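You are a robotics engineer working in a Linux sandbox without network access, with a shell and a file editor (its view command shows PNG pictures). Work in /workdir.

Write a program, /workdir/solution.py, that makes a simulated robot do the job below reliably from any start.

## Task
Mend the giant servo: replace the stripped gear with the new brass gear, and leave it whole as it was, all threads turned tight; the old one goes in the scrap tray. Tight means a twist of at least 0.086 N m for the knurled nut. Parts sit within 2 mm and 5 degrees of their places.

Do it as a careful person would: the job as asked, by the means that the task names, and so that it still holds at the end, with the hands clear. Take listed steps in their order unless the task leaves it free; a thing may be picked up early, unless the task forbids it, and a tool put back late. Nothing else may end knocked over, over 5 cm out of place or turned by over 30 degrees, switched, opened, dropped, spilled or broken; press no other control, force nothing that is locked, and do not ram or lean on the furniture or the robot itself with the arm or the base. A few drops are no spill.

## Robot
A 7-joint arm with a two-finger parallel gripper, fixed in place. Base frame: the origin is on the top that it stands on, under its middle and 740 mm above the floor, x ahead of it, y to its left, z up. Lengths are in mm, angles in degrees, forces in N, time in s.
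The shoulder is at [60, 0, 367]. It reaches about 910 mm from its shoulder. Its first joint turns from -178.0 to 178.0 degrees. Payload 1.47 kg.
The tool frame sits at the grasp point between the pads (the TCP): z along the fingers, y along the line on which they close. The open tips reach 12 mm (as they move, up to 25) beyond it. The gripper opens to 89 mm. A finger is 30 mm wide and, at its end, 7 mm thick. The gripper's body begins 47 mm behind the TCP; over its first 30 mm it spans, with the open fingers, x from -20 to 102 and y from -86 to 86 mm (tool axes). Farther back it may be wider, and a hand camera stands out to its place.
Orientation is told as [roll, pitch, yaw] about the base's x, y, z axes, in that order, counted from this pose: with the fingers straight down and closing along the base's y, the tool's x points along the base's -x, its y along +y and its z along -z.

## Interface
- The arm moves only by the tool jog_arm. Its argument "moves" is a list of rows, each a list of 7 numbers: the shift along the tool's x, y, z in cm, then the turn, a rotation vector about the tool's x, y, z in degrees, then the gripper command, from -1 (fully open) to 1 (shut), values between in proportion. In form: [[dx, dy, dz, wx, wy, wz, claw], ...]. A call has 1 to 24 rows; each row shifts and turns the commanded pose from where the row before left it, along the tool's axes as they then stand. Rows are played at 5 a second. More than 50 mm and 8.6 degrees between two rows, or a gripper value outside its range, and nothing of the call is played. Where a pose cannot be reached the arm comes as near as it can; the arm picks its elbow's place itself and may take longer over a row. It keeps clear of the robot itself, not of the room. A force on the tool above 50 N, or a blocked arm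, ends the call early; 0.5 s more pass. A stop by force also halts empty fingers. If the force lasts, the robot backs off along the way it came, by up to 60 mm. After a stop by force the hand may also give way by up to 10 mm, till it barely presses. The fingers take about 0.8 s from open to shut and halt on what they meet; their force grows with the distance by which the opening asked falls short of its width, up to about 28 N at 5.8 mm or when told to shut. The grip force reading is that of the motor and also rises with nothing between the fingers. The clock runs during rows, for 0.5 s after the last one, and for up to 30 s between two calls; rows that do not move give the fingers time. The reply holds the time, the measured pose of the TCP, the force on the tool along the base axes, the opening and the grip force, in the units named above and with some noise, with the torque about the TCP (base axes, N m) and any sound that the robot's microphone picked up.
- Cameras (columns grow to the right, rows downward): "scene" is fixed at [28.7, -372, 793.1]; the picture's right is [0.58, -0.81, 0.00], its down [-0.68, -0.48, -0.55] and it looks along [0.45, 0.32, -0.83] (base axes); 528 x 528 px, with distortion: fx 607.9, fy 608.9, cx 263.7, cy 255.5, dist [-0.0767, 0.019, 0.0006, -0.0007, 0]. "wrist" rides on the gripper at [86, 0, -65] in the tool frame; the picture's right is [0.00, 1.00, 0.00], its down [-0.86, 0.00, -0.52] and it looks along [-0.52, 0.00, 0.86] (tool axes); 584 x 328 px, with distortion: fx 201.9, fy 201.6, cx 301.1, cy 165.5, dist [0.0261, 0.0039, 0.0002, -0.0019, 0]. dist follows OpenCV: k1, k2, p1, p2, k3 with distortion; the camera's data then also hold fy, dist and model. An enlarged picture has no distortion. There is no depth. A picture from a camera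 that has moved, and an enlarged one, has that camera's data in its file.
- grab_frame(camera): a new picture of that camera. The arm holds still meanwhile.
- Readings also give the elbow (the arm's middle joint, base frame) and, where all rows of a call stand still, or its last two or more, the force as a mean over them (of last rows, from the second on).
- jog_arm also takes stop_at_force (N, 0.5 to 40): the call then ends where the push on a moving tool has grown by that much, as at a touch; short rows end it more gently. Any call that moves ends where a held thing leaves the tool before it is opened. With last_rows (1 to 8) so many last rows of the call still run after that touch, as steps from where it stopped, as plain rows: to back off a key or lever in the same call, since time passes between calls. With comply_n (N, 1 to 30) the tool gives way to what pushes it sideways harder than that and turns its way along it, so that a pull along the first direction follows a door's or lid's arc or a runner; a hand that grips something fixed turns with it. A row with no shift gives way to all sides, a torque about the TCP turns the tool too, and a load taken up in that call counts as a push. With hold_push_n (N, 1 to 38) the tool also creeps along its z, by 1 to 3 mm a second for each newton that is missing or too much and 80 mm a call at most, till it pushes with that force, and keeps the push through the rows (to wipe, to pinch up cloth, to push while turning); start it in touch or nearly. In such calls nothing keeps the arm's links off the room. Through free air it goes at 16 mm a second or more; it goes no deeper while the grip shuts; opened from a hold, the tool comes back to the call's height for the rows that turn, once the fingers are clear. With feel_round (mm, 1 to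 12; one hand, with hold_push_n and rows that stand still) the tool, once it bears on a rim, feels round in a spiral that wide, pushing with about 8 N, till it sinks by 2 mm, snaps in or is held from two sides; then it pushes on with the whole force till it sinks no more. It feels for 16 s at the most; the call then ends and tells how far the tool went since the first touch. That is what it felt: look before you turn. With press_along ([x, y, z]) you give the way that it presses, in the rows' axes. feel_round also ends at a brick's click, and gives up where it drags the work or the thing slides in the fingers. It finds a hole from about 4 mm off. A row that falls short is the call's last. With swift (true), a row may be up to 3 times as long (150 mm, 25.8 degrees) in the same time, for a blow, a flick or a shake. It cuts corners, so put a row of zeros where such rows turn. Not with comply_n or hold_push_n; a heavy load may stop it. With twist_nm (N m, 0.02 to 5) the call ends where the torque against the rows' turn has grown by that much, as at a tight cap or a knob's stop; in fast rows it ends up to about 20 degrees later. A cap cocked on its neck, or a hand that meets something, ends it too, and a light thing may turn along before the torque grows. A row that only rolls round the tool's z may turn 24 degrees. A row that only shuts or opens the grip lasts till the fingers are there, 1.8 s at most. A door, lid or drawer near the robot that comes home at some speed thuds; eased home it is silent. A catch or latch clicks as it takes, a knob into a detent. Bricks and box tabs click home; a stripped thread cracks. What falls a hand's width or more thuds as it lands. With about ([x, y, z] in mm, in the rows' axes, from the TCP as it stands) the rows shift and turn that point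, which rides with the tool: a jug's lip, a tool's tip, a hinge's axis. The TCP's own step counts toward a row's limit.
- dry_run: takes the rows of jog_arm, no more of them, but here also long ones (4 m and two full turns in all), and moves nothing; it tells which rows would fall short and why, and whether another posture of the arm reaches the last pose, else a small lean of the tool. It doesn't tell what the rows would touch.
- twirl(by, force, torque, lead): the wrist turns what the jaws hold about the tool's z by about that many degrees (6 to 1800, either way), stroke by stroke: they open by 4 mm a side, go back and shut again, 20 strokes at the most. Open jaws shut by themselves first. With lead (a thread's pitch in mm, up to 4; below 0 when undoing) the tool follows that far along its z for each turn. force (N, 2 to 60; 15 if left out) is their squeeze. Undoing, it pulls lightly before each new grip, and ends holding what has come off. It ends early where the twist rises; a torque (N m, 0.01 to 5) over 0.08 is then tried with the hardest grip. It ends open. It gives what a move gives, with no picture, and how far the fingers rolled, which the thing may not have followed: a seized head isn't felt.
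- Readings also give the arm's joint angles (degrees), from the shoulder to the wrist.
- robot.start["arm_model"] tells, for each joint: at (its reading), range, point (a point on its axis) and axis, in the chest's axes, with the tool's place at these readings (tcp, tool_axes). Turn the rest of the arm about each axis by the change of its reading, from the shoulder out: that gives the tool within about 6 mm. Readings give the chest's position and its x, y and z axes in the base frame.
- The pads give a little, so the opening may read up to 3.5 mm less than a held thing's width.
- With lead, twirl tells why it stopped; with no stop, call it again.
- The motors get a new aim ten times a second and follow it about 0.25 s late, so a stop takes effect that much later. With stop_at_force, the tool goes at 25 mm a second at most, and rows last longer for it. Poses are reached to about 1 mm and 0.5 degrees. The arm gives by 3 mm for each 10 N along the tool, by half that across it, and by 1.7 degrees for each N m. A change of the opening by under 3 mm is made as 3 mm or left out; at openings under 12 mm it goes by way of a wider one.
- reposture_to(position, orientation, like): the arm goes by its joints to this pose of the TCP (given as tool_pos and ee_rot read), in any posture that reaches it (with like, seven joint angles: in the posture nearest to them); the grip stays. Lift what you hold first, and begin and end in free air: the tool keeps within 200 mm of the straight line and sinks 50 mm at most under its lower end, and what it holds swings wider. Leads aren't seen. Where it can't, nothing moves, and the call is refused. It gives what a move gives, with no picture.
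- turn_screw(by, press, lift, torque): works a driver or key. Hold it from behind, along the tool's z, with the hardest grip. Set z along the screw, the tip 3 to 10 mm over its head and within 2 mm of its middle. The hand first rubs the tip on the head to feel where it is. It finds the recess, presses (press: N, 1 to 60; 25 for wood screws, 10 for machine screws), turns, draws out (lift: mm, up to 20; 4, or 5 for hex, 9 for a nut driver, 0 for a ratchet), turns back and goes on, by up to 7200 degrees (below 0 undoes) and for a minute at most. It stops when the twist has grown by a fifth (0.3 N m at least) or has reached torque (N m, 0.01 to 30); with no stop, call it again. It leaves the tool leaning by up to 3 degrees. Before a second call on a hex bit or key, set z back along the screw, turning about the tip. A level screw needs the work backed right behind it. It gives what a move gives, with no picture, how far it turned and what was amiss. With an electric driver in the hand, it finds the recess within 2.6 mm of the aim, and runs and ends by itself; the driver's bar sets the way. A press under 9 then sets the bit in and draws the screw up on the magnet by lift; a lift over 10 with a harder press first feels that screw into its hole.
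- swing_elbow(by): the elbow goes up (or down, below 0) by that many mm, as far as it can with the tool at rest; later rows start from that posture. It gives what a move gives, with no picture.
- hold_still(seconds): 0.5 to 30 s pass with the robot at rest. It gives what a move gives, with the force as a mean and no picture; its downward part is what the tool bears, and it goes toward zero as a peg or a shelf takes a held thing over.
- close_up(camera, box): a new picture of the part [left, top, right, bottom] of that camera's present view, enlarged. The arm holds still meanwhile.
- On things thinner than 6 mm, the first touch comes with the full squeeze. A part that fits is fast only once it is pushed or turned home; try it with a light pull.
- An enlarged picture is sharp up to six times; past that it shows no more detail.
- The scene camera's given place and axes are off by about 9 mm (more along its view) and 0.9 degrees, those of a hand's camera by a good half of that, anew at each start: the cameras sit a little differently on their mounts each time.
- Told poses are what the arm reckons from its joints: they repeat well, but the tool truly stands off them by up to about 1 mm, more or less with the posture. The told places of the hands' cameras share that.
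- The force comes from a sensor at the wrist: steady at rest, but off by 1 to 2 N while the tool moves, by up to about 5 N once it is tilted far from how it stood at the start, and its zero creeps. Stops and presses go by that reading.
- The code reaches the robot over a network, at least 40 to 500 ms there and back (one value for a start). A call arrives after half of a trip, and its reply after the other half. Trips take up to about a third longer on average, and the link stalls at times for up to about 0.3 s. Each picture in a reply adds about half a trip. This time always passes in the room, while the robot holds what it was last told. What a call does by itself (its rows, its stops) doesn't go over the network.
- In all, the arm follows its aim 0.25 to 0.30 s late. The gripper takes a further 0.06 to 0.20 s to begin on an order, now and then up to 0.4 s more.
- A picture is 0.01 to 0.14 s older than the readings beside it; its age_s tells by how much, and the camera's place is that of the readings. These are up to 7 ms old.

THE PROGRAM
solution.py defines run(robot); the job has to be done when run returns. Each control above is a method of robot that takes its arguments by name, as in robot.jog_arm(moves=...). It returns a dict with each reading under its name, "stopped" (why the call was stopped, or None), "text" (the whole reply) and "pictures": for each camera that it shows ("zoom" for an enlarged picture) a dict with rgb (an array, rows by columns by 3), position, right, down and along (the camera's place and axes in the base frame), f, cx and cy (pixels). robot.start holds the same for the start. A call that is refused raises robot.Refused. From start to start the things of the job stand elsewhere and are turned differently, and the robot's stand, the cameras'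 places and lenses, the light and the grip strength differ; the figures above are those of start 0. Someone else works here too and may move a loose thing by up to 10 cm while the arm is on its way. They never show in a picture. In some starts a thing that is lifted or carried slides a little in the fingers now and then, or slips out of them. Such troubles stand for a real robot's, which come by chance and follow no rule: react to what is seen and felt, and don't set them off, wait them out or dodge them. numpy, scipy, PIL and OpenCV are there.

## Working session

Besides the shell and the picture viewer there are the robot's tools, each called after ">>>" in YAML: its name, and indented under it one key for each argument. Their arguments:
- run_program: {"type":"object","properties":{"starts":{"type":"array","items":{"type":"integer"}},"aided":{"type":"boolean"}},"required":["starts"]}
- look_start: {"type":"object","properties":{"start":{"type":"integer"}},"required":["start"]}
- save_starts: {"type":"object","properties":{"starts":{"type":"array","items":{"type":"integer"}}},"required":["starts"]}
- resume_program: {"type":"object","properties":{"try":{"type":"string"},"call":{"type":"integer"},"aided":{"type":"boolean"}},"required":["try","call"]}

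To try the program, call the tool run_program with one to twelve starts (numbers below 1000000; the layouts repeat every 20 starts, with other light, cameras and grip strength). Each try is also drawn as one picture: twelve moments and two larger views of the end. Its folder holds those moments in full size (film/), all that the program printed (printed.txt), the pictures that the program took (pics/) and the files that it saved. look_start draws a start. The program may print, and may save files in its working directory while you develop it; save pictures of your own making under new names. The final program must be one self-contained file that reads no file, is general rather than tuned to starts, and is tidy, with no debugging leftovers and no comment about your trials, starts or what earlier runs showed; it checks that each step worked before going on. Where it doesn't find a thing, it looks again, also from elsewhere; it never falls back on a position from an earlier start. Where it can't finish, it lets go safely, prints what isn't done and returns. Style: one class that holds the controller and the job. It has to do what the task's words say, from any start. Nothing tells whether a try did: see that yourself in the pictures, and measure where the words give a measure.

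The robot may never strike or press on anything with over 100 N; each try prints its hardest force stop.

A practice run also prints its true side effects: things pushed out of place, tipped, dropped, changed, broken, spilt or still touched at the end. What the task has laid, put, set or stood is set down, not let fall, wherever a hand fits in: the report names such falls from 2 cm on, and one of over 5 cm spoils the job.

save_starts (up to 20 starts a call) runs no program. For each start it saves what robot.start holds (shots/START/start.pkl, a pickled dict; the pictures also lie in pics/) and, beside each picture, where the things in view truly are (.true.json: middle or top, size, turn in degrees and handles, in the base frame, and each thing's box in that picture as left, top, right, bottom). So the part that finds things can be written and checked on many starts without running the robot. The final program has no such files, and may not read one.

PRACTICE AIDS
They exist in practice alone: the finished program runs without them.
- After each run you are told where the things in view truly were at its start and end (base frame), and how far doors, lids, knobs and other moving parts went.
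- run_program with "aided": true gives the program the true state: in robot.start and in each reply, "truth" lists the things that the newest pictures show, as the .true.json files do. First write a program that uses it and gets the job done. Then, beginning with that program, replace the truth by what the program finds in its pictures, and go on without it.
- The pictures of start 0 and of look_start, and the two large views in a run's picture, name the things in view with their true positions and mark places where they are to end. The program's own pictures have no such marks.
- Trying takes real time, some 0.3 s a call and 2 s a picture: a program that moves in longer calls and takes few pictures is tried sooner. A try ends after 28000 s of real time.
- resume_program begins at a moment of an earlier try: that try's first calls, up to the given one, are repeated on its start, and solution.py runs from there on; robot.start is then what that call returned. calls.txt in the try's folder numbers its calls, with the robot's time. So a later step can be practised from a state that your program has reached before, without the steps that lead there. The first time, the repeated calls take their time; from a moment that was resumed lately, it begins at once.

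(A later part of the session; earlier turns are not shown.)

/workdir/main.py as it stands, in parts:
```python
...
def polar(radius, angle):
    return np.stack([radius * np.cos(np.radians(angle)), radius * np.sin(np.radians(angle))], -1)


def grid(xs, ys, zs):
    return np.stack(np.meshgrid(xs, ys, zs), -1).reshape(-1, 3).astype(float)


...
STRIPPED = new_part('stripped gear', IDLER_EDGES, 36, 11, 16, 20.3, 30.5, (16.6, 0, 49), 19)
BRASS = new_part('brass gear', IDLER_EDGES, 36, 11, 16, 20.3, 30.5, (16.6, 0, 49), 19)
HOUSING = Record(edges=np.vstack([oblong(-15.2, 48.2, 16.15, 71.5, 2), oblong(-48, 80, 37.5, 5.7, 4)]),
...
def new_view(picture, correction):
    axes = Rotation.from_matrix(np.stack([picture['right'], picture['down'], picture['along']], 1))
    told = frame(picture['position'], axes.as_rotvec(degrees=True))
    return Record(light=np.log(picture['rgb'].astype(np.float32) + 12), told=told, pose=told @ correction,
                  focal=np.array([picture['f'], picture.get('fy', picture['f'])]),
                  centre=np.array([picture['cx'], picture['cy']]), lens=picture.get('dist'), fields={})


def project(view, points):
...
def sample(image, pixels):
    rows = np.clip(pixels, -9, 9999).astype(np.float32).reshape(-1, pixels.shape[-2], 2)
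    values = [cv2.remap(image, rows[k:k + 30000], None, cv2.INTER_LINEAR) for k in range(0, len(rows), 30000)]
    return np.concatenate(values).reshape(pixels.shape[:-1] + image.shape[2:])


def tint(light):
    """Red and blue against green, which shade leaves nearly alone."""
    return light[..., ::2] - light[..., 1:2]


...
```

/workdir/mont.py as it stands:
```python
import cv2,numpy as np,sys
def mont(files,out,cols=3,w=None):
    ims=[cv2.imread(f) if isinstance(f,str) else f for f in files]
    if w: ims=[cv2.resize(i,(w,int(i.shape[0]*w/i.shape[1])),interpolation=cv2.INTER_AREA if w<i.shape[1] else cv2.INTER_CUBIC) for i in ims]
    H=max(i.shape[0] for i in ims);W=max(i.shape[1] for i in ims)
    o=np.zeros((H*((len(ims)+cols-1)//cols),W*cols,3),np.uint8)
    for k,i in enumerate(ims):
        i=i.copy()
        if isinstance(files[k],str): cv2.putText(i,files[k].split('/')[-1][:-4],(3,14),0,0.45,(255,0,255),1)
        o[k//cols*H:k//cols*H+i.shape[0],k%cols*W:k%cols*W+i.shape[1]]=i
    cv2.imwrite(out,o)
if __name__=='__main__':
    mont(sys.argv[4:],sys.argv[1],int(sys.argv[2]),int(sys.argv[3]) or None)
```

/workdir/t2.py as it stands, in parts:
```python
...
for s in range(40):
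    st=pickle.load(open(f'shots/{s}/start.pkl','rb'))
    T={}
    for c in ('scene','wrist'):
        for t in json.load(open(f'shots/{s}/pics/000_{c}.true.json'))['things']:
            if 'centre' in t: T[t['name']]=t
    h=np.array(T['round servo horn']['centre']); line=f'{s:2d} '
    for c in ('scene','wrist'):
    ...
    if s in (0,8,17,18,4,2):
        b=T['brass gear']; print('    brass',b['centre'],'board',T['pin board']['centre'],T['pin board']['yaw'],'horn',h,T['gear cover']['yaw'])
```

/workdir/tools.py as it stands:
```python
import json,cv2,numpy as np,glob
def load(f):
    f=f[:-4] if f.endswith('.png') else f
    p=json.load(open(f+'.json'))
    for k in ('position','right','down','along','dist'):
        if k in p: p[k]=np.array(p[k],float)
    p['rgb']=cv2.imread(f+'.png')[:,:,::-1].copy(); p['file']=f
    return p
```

```bash
cd /workdir; grep '^    #' runs/018_start2/log.txt | grep jog | cut -c1-150; grep '^    #' runs/018_start16/log.txt | grep jog | cut -c1-150;  python3 mont.py my/a.png 4 0 $(for s in 0 2 16 17; do ls runs/018_start$s/pics/*wrist.png | tail -4; done)
```

```text
    #1 1.800 jog 6  [409.2, 394.4, 300.3] [0.0, 0.2, 0.0] F [0.2, -0.1, 0.0] Tz 0.000 gap 88.800 0.100 J7 -132.000   
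    #4 12.800 jog 1  [408.6, 394.8, 300.2] [0.0, 0.0, 0.0] F [0.15, -0.14, -0.28] Tz -0.010 gap 88.800 0.100 J7 -131.800   
    #6 14.100 jog 3  [408.0, 394.9, 299.7] [-0.1, 0.0, -67.7] F [-0.1, 0.0, -0.3] Tz 0.000 gap 88.800 0.100 J7 -64.700   
    #8 15.500 jog 3  [409.0, 395.4, 300.6] [-0.2, -0.1, -135.3] F [0.1, -0.1, 0.0] Tz 0.000 gap 88.800 0.100 J7 1.200   
    #10 17.200 jog 5  [396.5, 398.1, 174.8] [0.2, 0.1, -135.1] F [-0.1, 0.0, -0.1] Tz 0.000 gap 88.800 0.000 J7 0.600   
    #12 19.100 jog 2  [399.8, 398.2, 122.1] [0.1, 0.2, -135.1] F [-0.1, -0.1, -0.1] Tz -0.010 gap 88.800 0.000 J7 -2.200   
    #14 21.400 jog 5  [399.3, 398.1, 121.6] [-0.1, -0.1, 124.5] F [0.0, 0.0, -0.3] Tz 0.000 gap 88.800 0.000 J7 86.900   
    #16 24.500 jog 9  [398.8, 398.4, 121.8] [-0.1, -0.2, -35.0] F [-0.2, -0.1, -0.1] Tz -0.010 gap 88.800 0.100 J7 -91.100   
    #18 26.800 jog 5  [399.3, 397.9, 121.9] [-0.1, 0.1, -135.5] F [-0.1, -0.1, -0.1] Tz -0.010 gap 88.800 0.000 J7 -2.000   
    #20 28.600 jog 2  [399.4, 396.9, 175.3] [0.0, 0.1, -135.2] F [-0.2, 0.0, -0.1] Tz 0.000 gap 88.800 0.000 J7 -0.400   
    #22 30.500 jog 5  [234.4, 341.6, 140.2] [-0.1, 0.0, -134.5] F [-0.1, 0.1, 0.2] Tz 0.000 gap 33.200 0.100 J7 16.100   
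    #25 33.200 jog 4  [234.9, 341.8, 50.7] [0.2, -0.1, -134.4] F [0.1, 0.0, 0.1] Tz -0.010 gap 33.200 0.000 J7 9.500   
    #27 34.600 jog 3  [233.9, 341.0, 140.8] [0.1, 0.0, -134.3] F [0.0, -0.3, -0.1] Tz -0.010 gap 33.200 0.000 J7 15.900   
    #1 2.100 jog 6  [410.4, -204.4, 299.9] [0.2, 0.1, 3.4] F [0.0, 0.0, -0.2] Tz 0.000 gap 88.800 0.100 J7 -172.900   
    #4 13.400 jog 1  [410.5, -203.9, 299.7] [0.1, 0.2, 3.4] F [-0.02, 0.06, -0.1] Tz 0.000 gap 88.800 0.000 J7 -172.900   
    #6 15.400 jog 4  [410.7, -202.8, 300.1] [0.1, -0.2, 25.0] F [-0.3, -0.5, -0.6] Tz 0.010 gap 88.800 0.100 J7 -175.500   SHORT
    #8 16.600 jog 7  [409.8, -202.2, 300.2] [0.1, -0.1, 25.0] F [0.0, -0.1, -0.3] Tz 0.010 gap 88.800 0.100 J7 -175.300   SHORT
    #10 22.600 jog 24  [411.7, -203.4, 180.6] [0.0, -0.4, -172.1] F [0.1, 0.2, -0.3] Tz 0.020 gap 88.800 0.000 J7 15.200   
    #11 23.500 jog 1  [411.8, -203.3, 176.0] [0.0, -0.3, 179.9] F [0.0, 0.4, -0.1] Tz 0.010 gap 88.800 0.100 J7 23.100   
    #13 25.700 jog 2  [414.1, -202.6, 122.1] [0.2, -0.3, 179.5] F [0.1, 0.0, 0.0] Tz 0.010 gap 88.800 0.200 J7 23.000   
    #15 28.300 jog 5  [414.2, -203.1, 122.0] [0.0, 0.3, 79.0] F [-0.3, -0.2, -0.1] Tz 0.010 gap 88.800 0.000 J7 123.400   
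    #17 31.700 jog 9  [414.4, -203.5, 121.4] [0.1, -0.2, -80.5] F [-0.2, 0.1, 0.0] Tz 0.000 gap 88.800 0.100 J7 -77.100   
    #19 34.200 jog 5  [414.3, -203.4, 121.4] [0.1, -0.1, 179.1] F [0.0, 0.1, -0.3] Tz 0.010 gap 88.800 0.100 J7 23.300   
    #21 36.200 jog 2  [413.8, -201.8, 176.2] [0.2, 0.1, 179.8] F [-0.2, 0.1, -0.4] Tz 0.010 gap 88.800 0.100 J7 23.300   
    #23 38.000 jog 3  [457.0, -110.9, 139.5] [-0.1, -0.1, 179.8] F [-0.5, -0.3, -0.1] Tz 0.010 gap 33.100 0.100 J7 36.800   
    #26 41.100 jog 4  [456.5, -112.0, 51.3] [-0.1, -0.1, 179.8] F [-0.3, 0.3, -0.2] Tz 0.010 gap 33.100 0.100 J7 35.800   
    #28 42.900 jog 3  [456.0, -112.6, 140.5] [-0.1, 0.4, 179.7] F [0.3, 0.1, -0.2] Tz 0.010 gap 33.100 0.100 J7 36.500   
```

View /workdir/my/a.png

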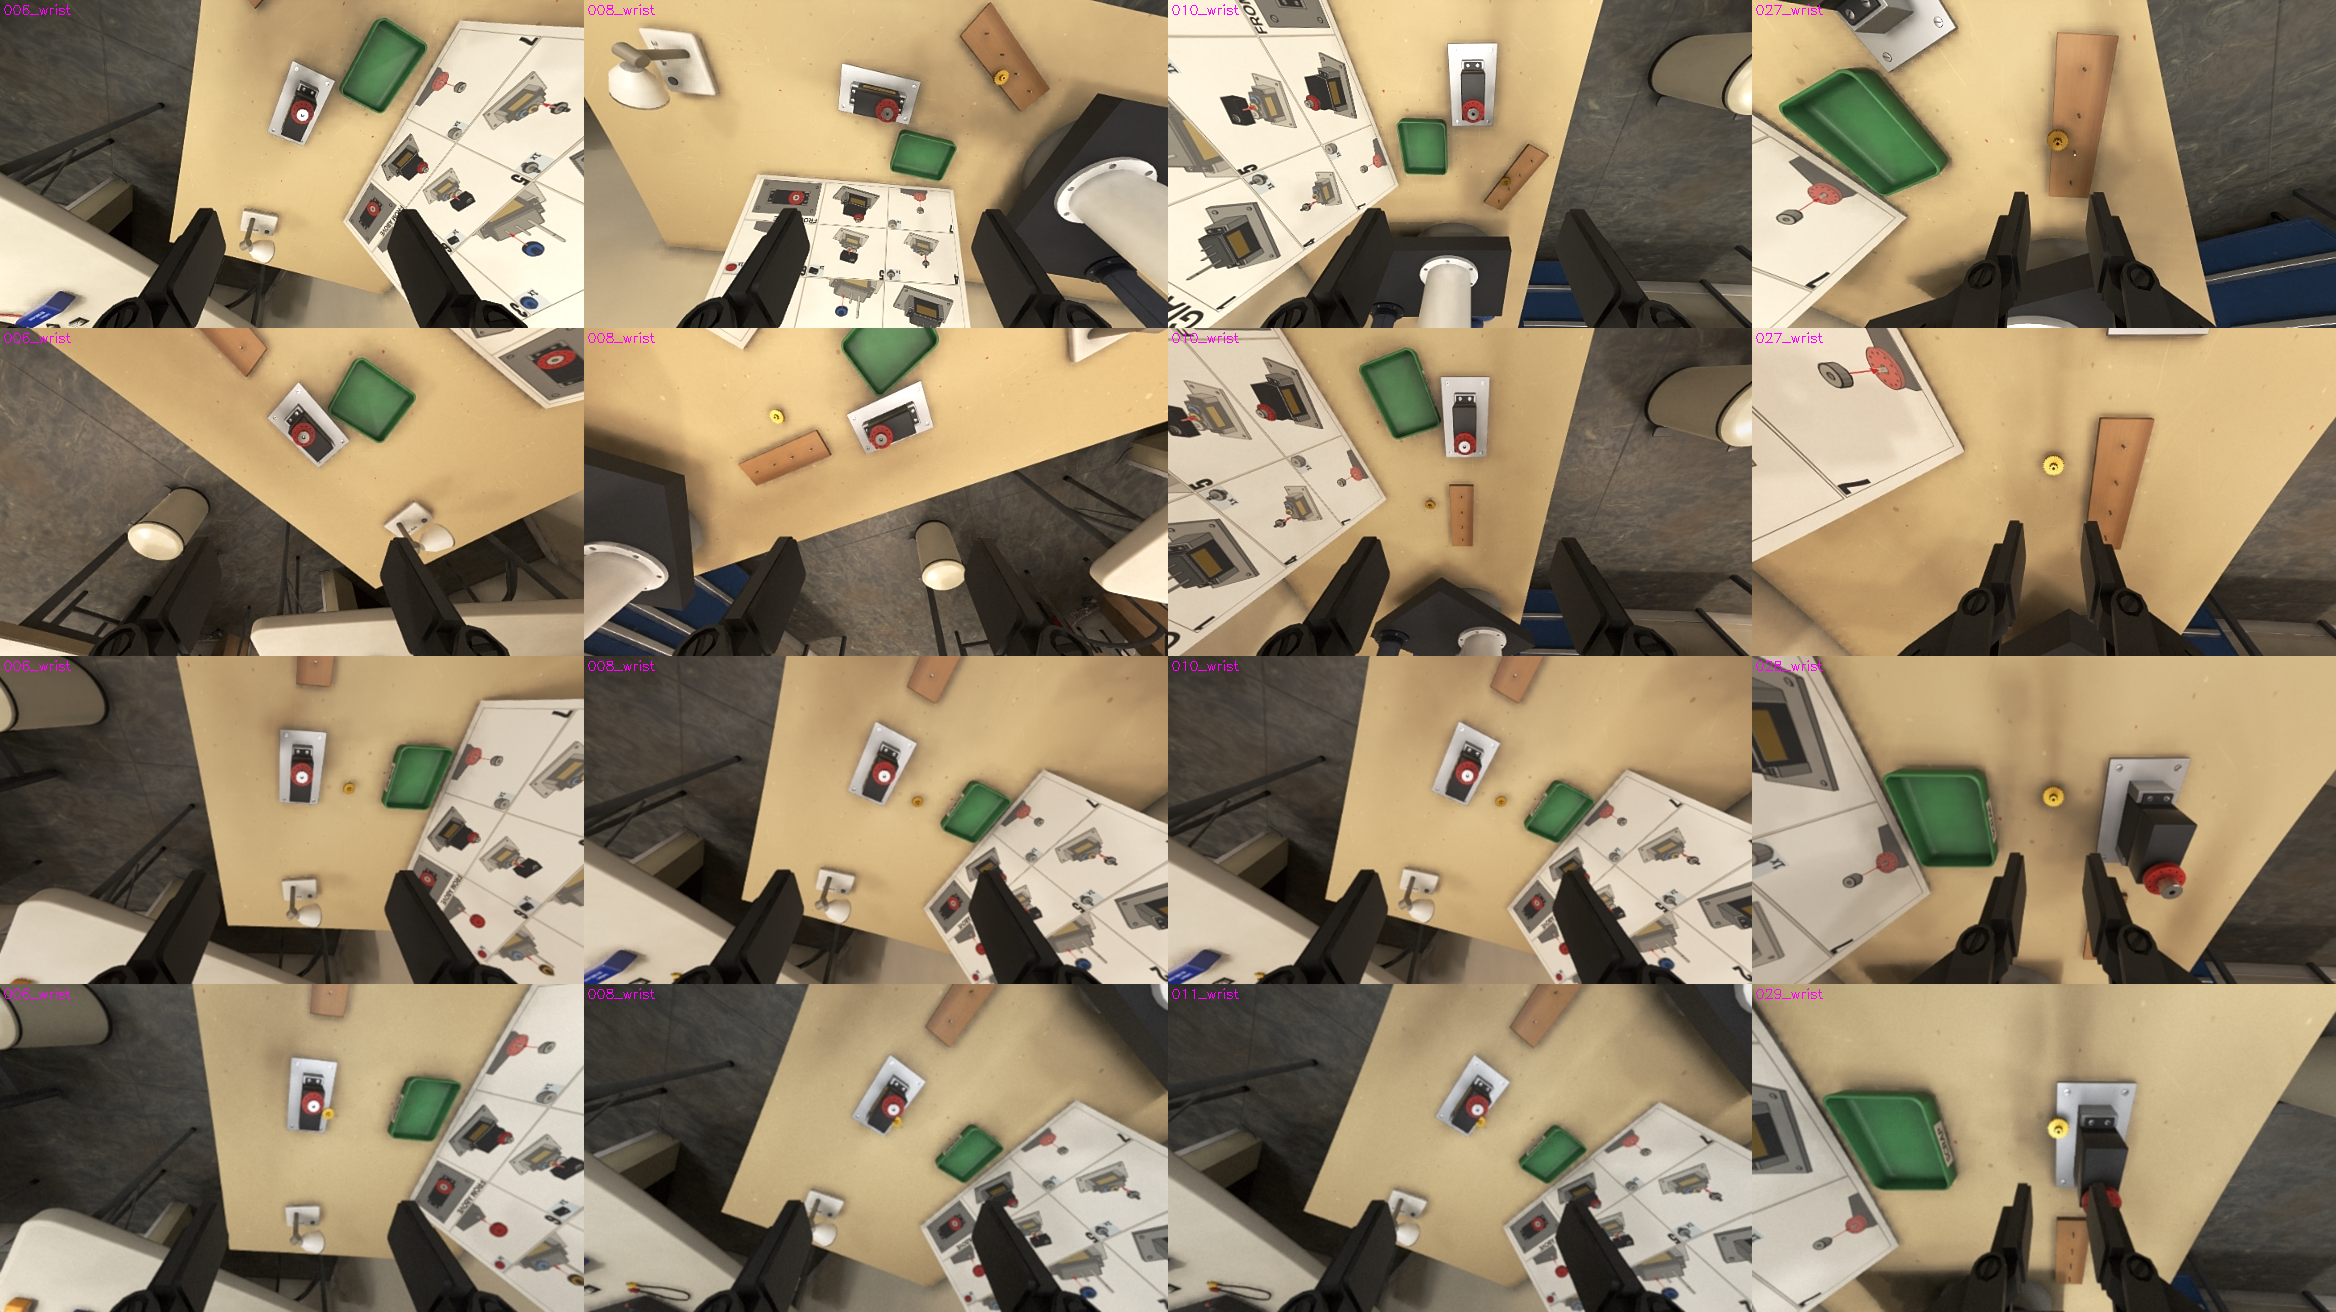

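```bash
cd /workdir; cat > t4.py <<'E'
from main import *
from tools import load
from mont import mont
import json,pickle
np.set_printoptions(suppress=True,precision=2)
ims=[]
def table_mask(view,ref):
    off=tint(cv2.GaussianBlur(view.light,(0,0),0.8))-ref
    return (abs(off[...,0])<0.11)&(abs(off[...,1])<0.13), off
for s in range(40):
    st=pickle.load(open(f'shots/{s}/start.pkl','rb')); T={}
    for c in ('scene','wrist'):
        for t in json.load(open(f'shots/{s}/pics/000_{c}.true.json'))['things']:
            if 'centre' in t: T[t['name']]=t
    v=new_view(st['pictures']['wrist'],np.eye(4)); h=np.array(T['round servo horn']['centre'])*[1,1,0]
    pts=h+np.c_[polar(np.repeat([70,90,110],36),np.arange(108)*10),np.zeros(108)]
    uv=project(v,pts); ok=(uv>0).all(1)&(uv<[583,327]).all(1)
    c=sample(v.light,uv[ok]); c=c[c[:,1]>np.percentile(c[:,1],30)]; ref=np.median(tint(c),0); lum=np.median(c[:,1])
    m,off=table_mask(v,ref); line=f'{s} {ref} {lum:.2f}'
    for n,z in (('pin board',8),('scrap tray',4),('brass gear',None),('leaflet',100)):
        if n in T:
            c=np.array(T[n]['centre']); c[2]=z or c[2]+3; uv=project(v,c+grid([-6,0,6],[-6,0,6],[0]))
            if (uv>0).all() and (uv<[583,327]).all(): line+=f' {n[:5]} {np.median(sample(off,uv),0)} {np.median(sample(v.light,uv)[:,1])-lum:.1f}'
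    print(line)
    if s<20:
        im=st['pictures']['wrist']['rgb'][:,:,::-1].copy(); im[m]=im[m]//2+np.array([110,40,0],np.uint8); ims.append(im)
mont(ims,'my/a.png',4,480)
E
python3 t4.py
```

```text
0 [ 0.12 -0.29] 5.42 scrap [-0.59 -0.19] -0.4
1 [ 0.16 -0.38] 5.21 pin b [ 0.16 -0.03] -0.4 scrap [-0.53 -0.1 ] -0.3 brass [ 0.07 -0.11] -0.2
2 [ 0.15 -0.32] 5.29 pin b [ 0.18 -0.08] -0.3 scrap [-0.5 -0.1] -0.4 brass [ 0.13 -0.55] -0.1 leafl [-0.08  0.21] 0.2
3 [ 0.14 -0.31] 5.24 scrap [-0.56 -0.13] -0.4 brass [ 0.12 -0.39] -0.4
4 [ 0.19 -0.35] 5.03 scrap [-0.57 -0.13] -0.4
5 [ 0.15 -0.31] 5.36 scrap [-0.45 -0.09] -0.3 brass [ 0.07 -0.52] -0.0 leafl [-0.06  0.17] 0.0
6 [ 0.14 -0.34] 5.21 pin b [ 0.17 -0.08] -0.3 brass [ 0.1  -0.35] -0.2
7 [ 0.16 -0.33] 5.20 pin b [ 0.19 -0.09] -0.4 brass [ 0.24 -0.6 ] -0.8
8 [ 0.2  -0.36] 5.28 scrap [-0.46 -0.05] -0.4 leafl [-0.07  0.18] 0.0
9 [ 0.14 -0.35] 5.15 scrap [-0.45 -0.04] -0.5 brass [ 0.04 -0.46] 0.1 leafl [-0.09  0.26] -1.2
10 [ 0.1 -0.3] 5.22 pin b [ 0.12 -0.  ] -0.4 scrap [-0.59 -0.13] -0.3 brass [ 0.09 -0.31] -0.4
11 [ 0.16 -0.32] 5.22 scrap [-0.48 -0.07] -0.4 brass [ 0.11 -0.5 ] -0.2 leafl [-0.08  0.2 ] -0.4
12 [ 0.13 -0.3 ] 5.12 scrap [-0.56 -0.1 ] -0.3 brass [ 0.01 -0.01] -0.1
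13 [ 0.11 -0.34] 5.34 brass [ 0.11 -0.26] -0.5
14 [ 0.11 -0.28] 5.31 pin b [ 0.16 -0.07] -0.3 brass [ 0.04 -0.34] -0.0
15 [ 0.12 -0.37] 5.24 brass [ 0.12 -0.57] -0.1
16 [ 0.13 -0.28] 5.27 scrap [-0.45 -0.08] -0.4 brass [ 0.05 -0.47] -0.0 leafl [-0.07  0.18] 0.1
17 [ 0.1  -0.24] 5.22 scrap [-0.45 -0.06] -0.5 brass [ 0.14 -0.42] -0.4 leafl [-0.08  0.21] -1.2
18 [ 0.13 -0.36] 5.17 pin b [ 0.17 -0.07] -0.3 brass [ 0.08 -0.17] -0.4
19 [ 0.19 -0.36] 5.24 scrap [-0.46 -0.03] -0.4 brass [-0.18 -0.27] 0.3 leafl [-0.12  0.25] -1.1
20 [ 0.13 -0.31] 5.26
21 [ 0.08 -0.25] 5.39 scrap [-0.5  -0.11] -0.4 brass [ 0.1  -0.51] -0.3 leafl [-0.07  0.17] -0.1
22 [ 0.1  -0.29] 5.30
23 [ 0.22 -0.38] 5.23 pin b [ 0.14 -0.03] -0.2 brass [-0.02 -0.22] 0.1
24 [ 0.12 -0.32] 5.46 pin b [ 0.2 -0.1] -0.4 brass [ 0.11 -0.59] -0.2
25 [ 0.17 -0.36] 5.17 pin b [ 0.15 -0.02] -0.3 scrap [-0.59 -0.15] -0.4 brass [ 0.2  -0.51] -0.7
26 [ 0.14 -0.29] 5.15 pin b [ 0.17 -0.07] -0.3 brass [ 0.07 -0.17] -0.2
27 [ 0.07 -0.29] 5.15 scrap [-0.51 -0.08] -0.3 brass [ 0.15 -0.38] -0.5 leafl [-0.06  0.18] 0.0
28 [ 0.15 -0.33] 5.29 scrap [-0.51 -0.11] -0.3 leafl [-0.04  0.16] -0.7
29 [ 0.13 -0.31] 5.30 scrap [-0.45 -0.09] -0.5 brass [ 0.1 -0.5] -0.3 leafl [-0.06  0.19] -0.0
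30 [ 0.13 -0.31] 5.28 pin b [ 0.17 -0.05] -0.3 scrap [-0.53 -0.11] -0.4 brass [ 0.15 -0.48] -0.3 leafl [-0.07  0.2 ] 0.1
31 [ 0.19 -0.35] 4.92 scrap [-0.48 -0.05] -0.4 brass [ 0.11 -0.48] -0.1 leafl [-0.08  0.2 ] -1.0
32 [ 0.1 -0.3] 5.30 scrap [-0.57 -0.13] -0.4 brass [-0.07 -0.16] 0.3
33 [ 0.16 -0.33] 5.11 pin b [ 0.14 -0.03] -0.2 brass [ 0.11 -0.47] -0.2
34 [ 0.13 -0.31] 5.22 pin b [ 0.18 -0.11] -0.3 brass [ 0.09 -0.23] -0.2
35 [ 0.14 -0.3 ] 5.07 scrap [-0.49 -0.05] -0.3 brass [ 0.11 -0.39] -0.2 leafl [-0.07  0.2 ] -0.5
36 [ 0.21 -0.35] 5.11 scrap [-0.57 -0.12] -0.3 brass [ 0.1 -0.5] -0.1 leafl [-0.09  0.2 ] 0.2
37 [ 0.04 -0.23] 5.12 scrap [-0.59 -0.14] -0.2 brass [ 0.03 -0.46] 0.1
38 [ 0.15 -0.31] 5.24 scrap [-0.5 -0.1] -0.4 brass [ 0.12 -0.29] -0.4 leafl [-0.08  0.23] -1.2
39 [ 0.1  -0.32] 5.28 brass [ 0.04 -0.04] -0.1
```

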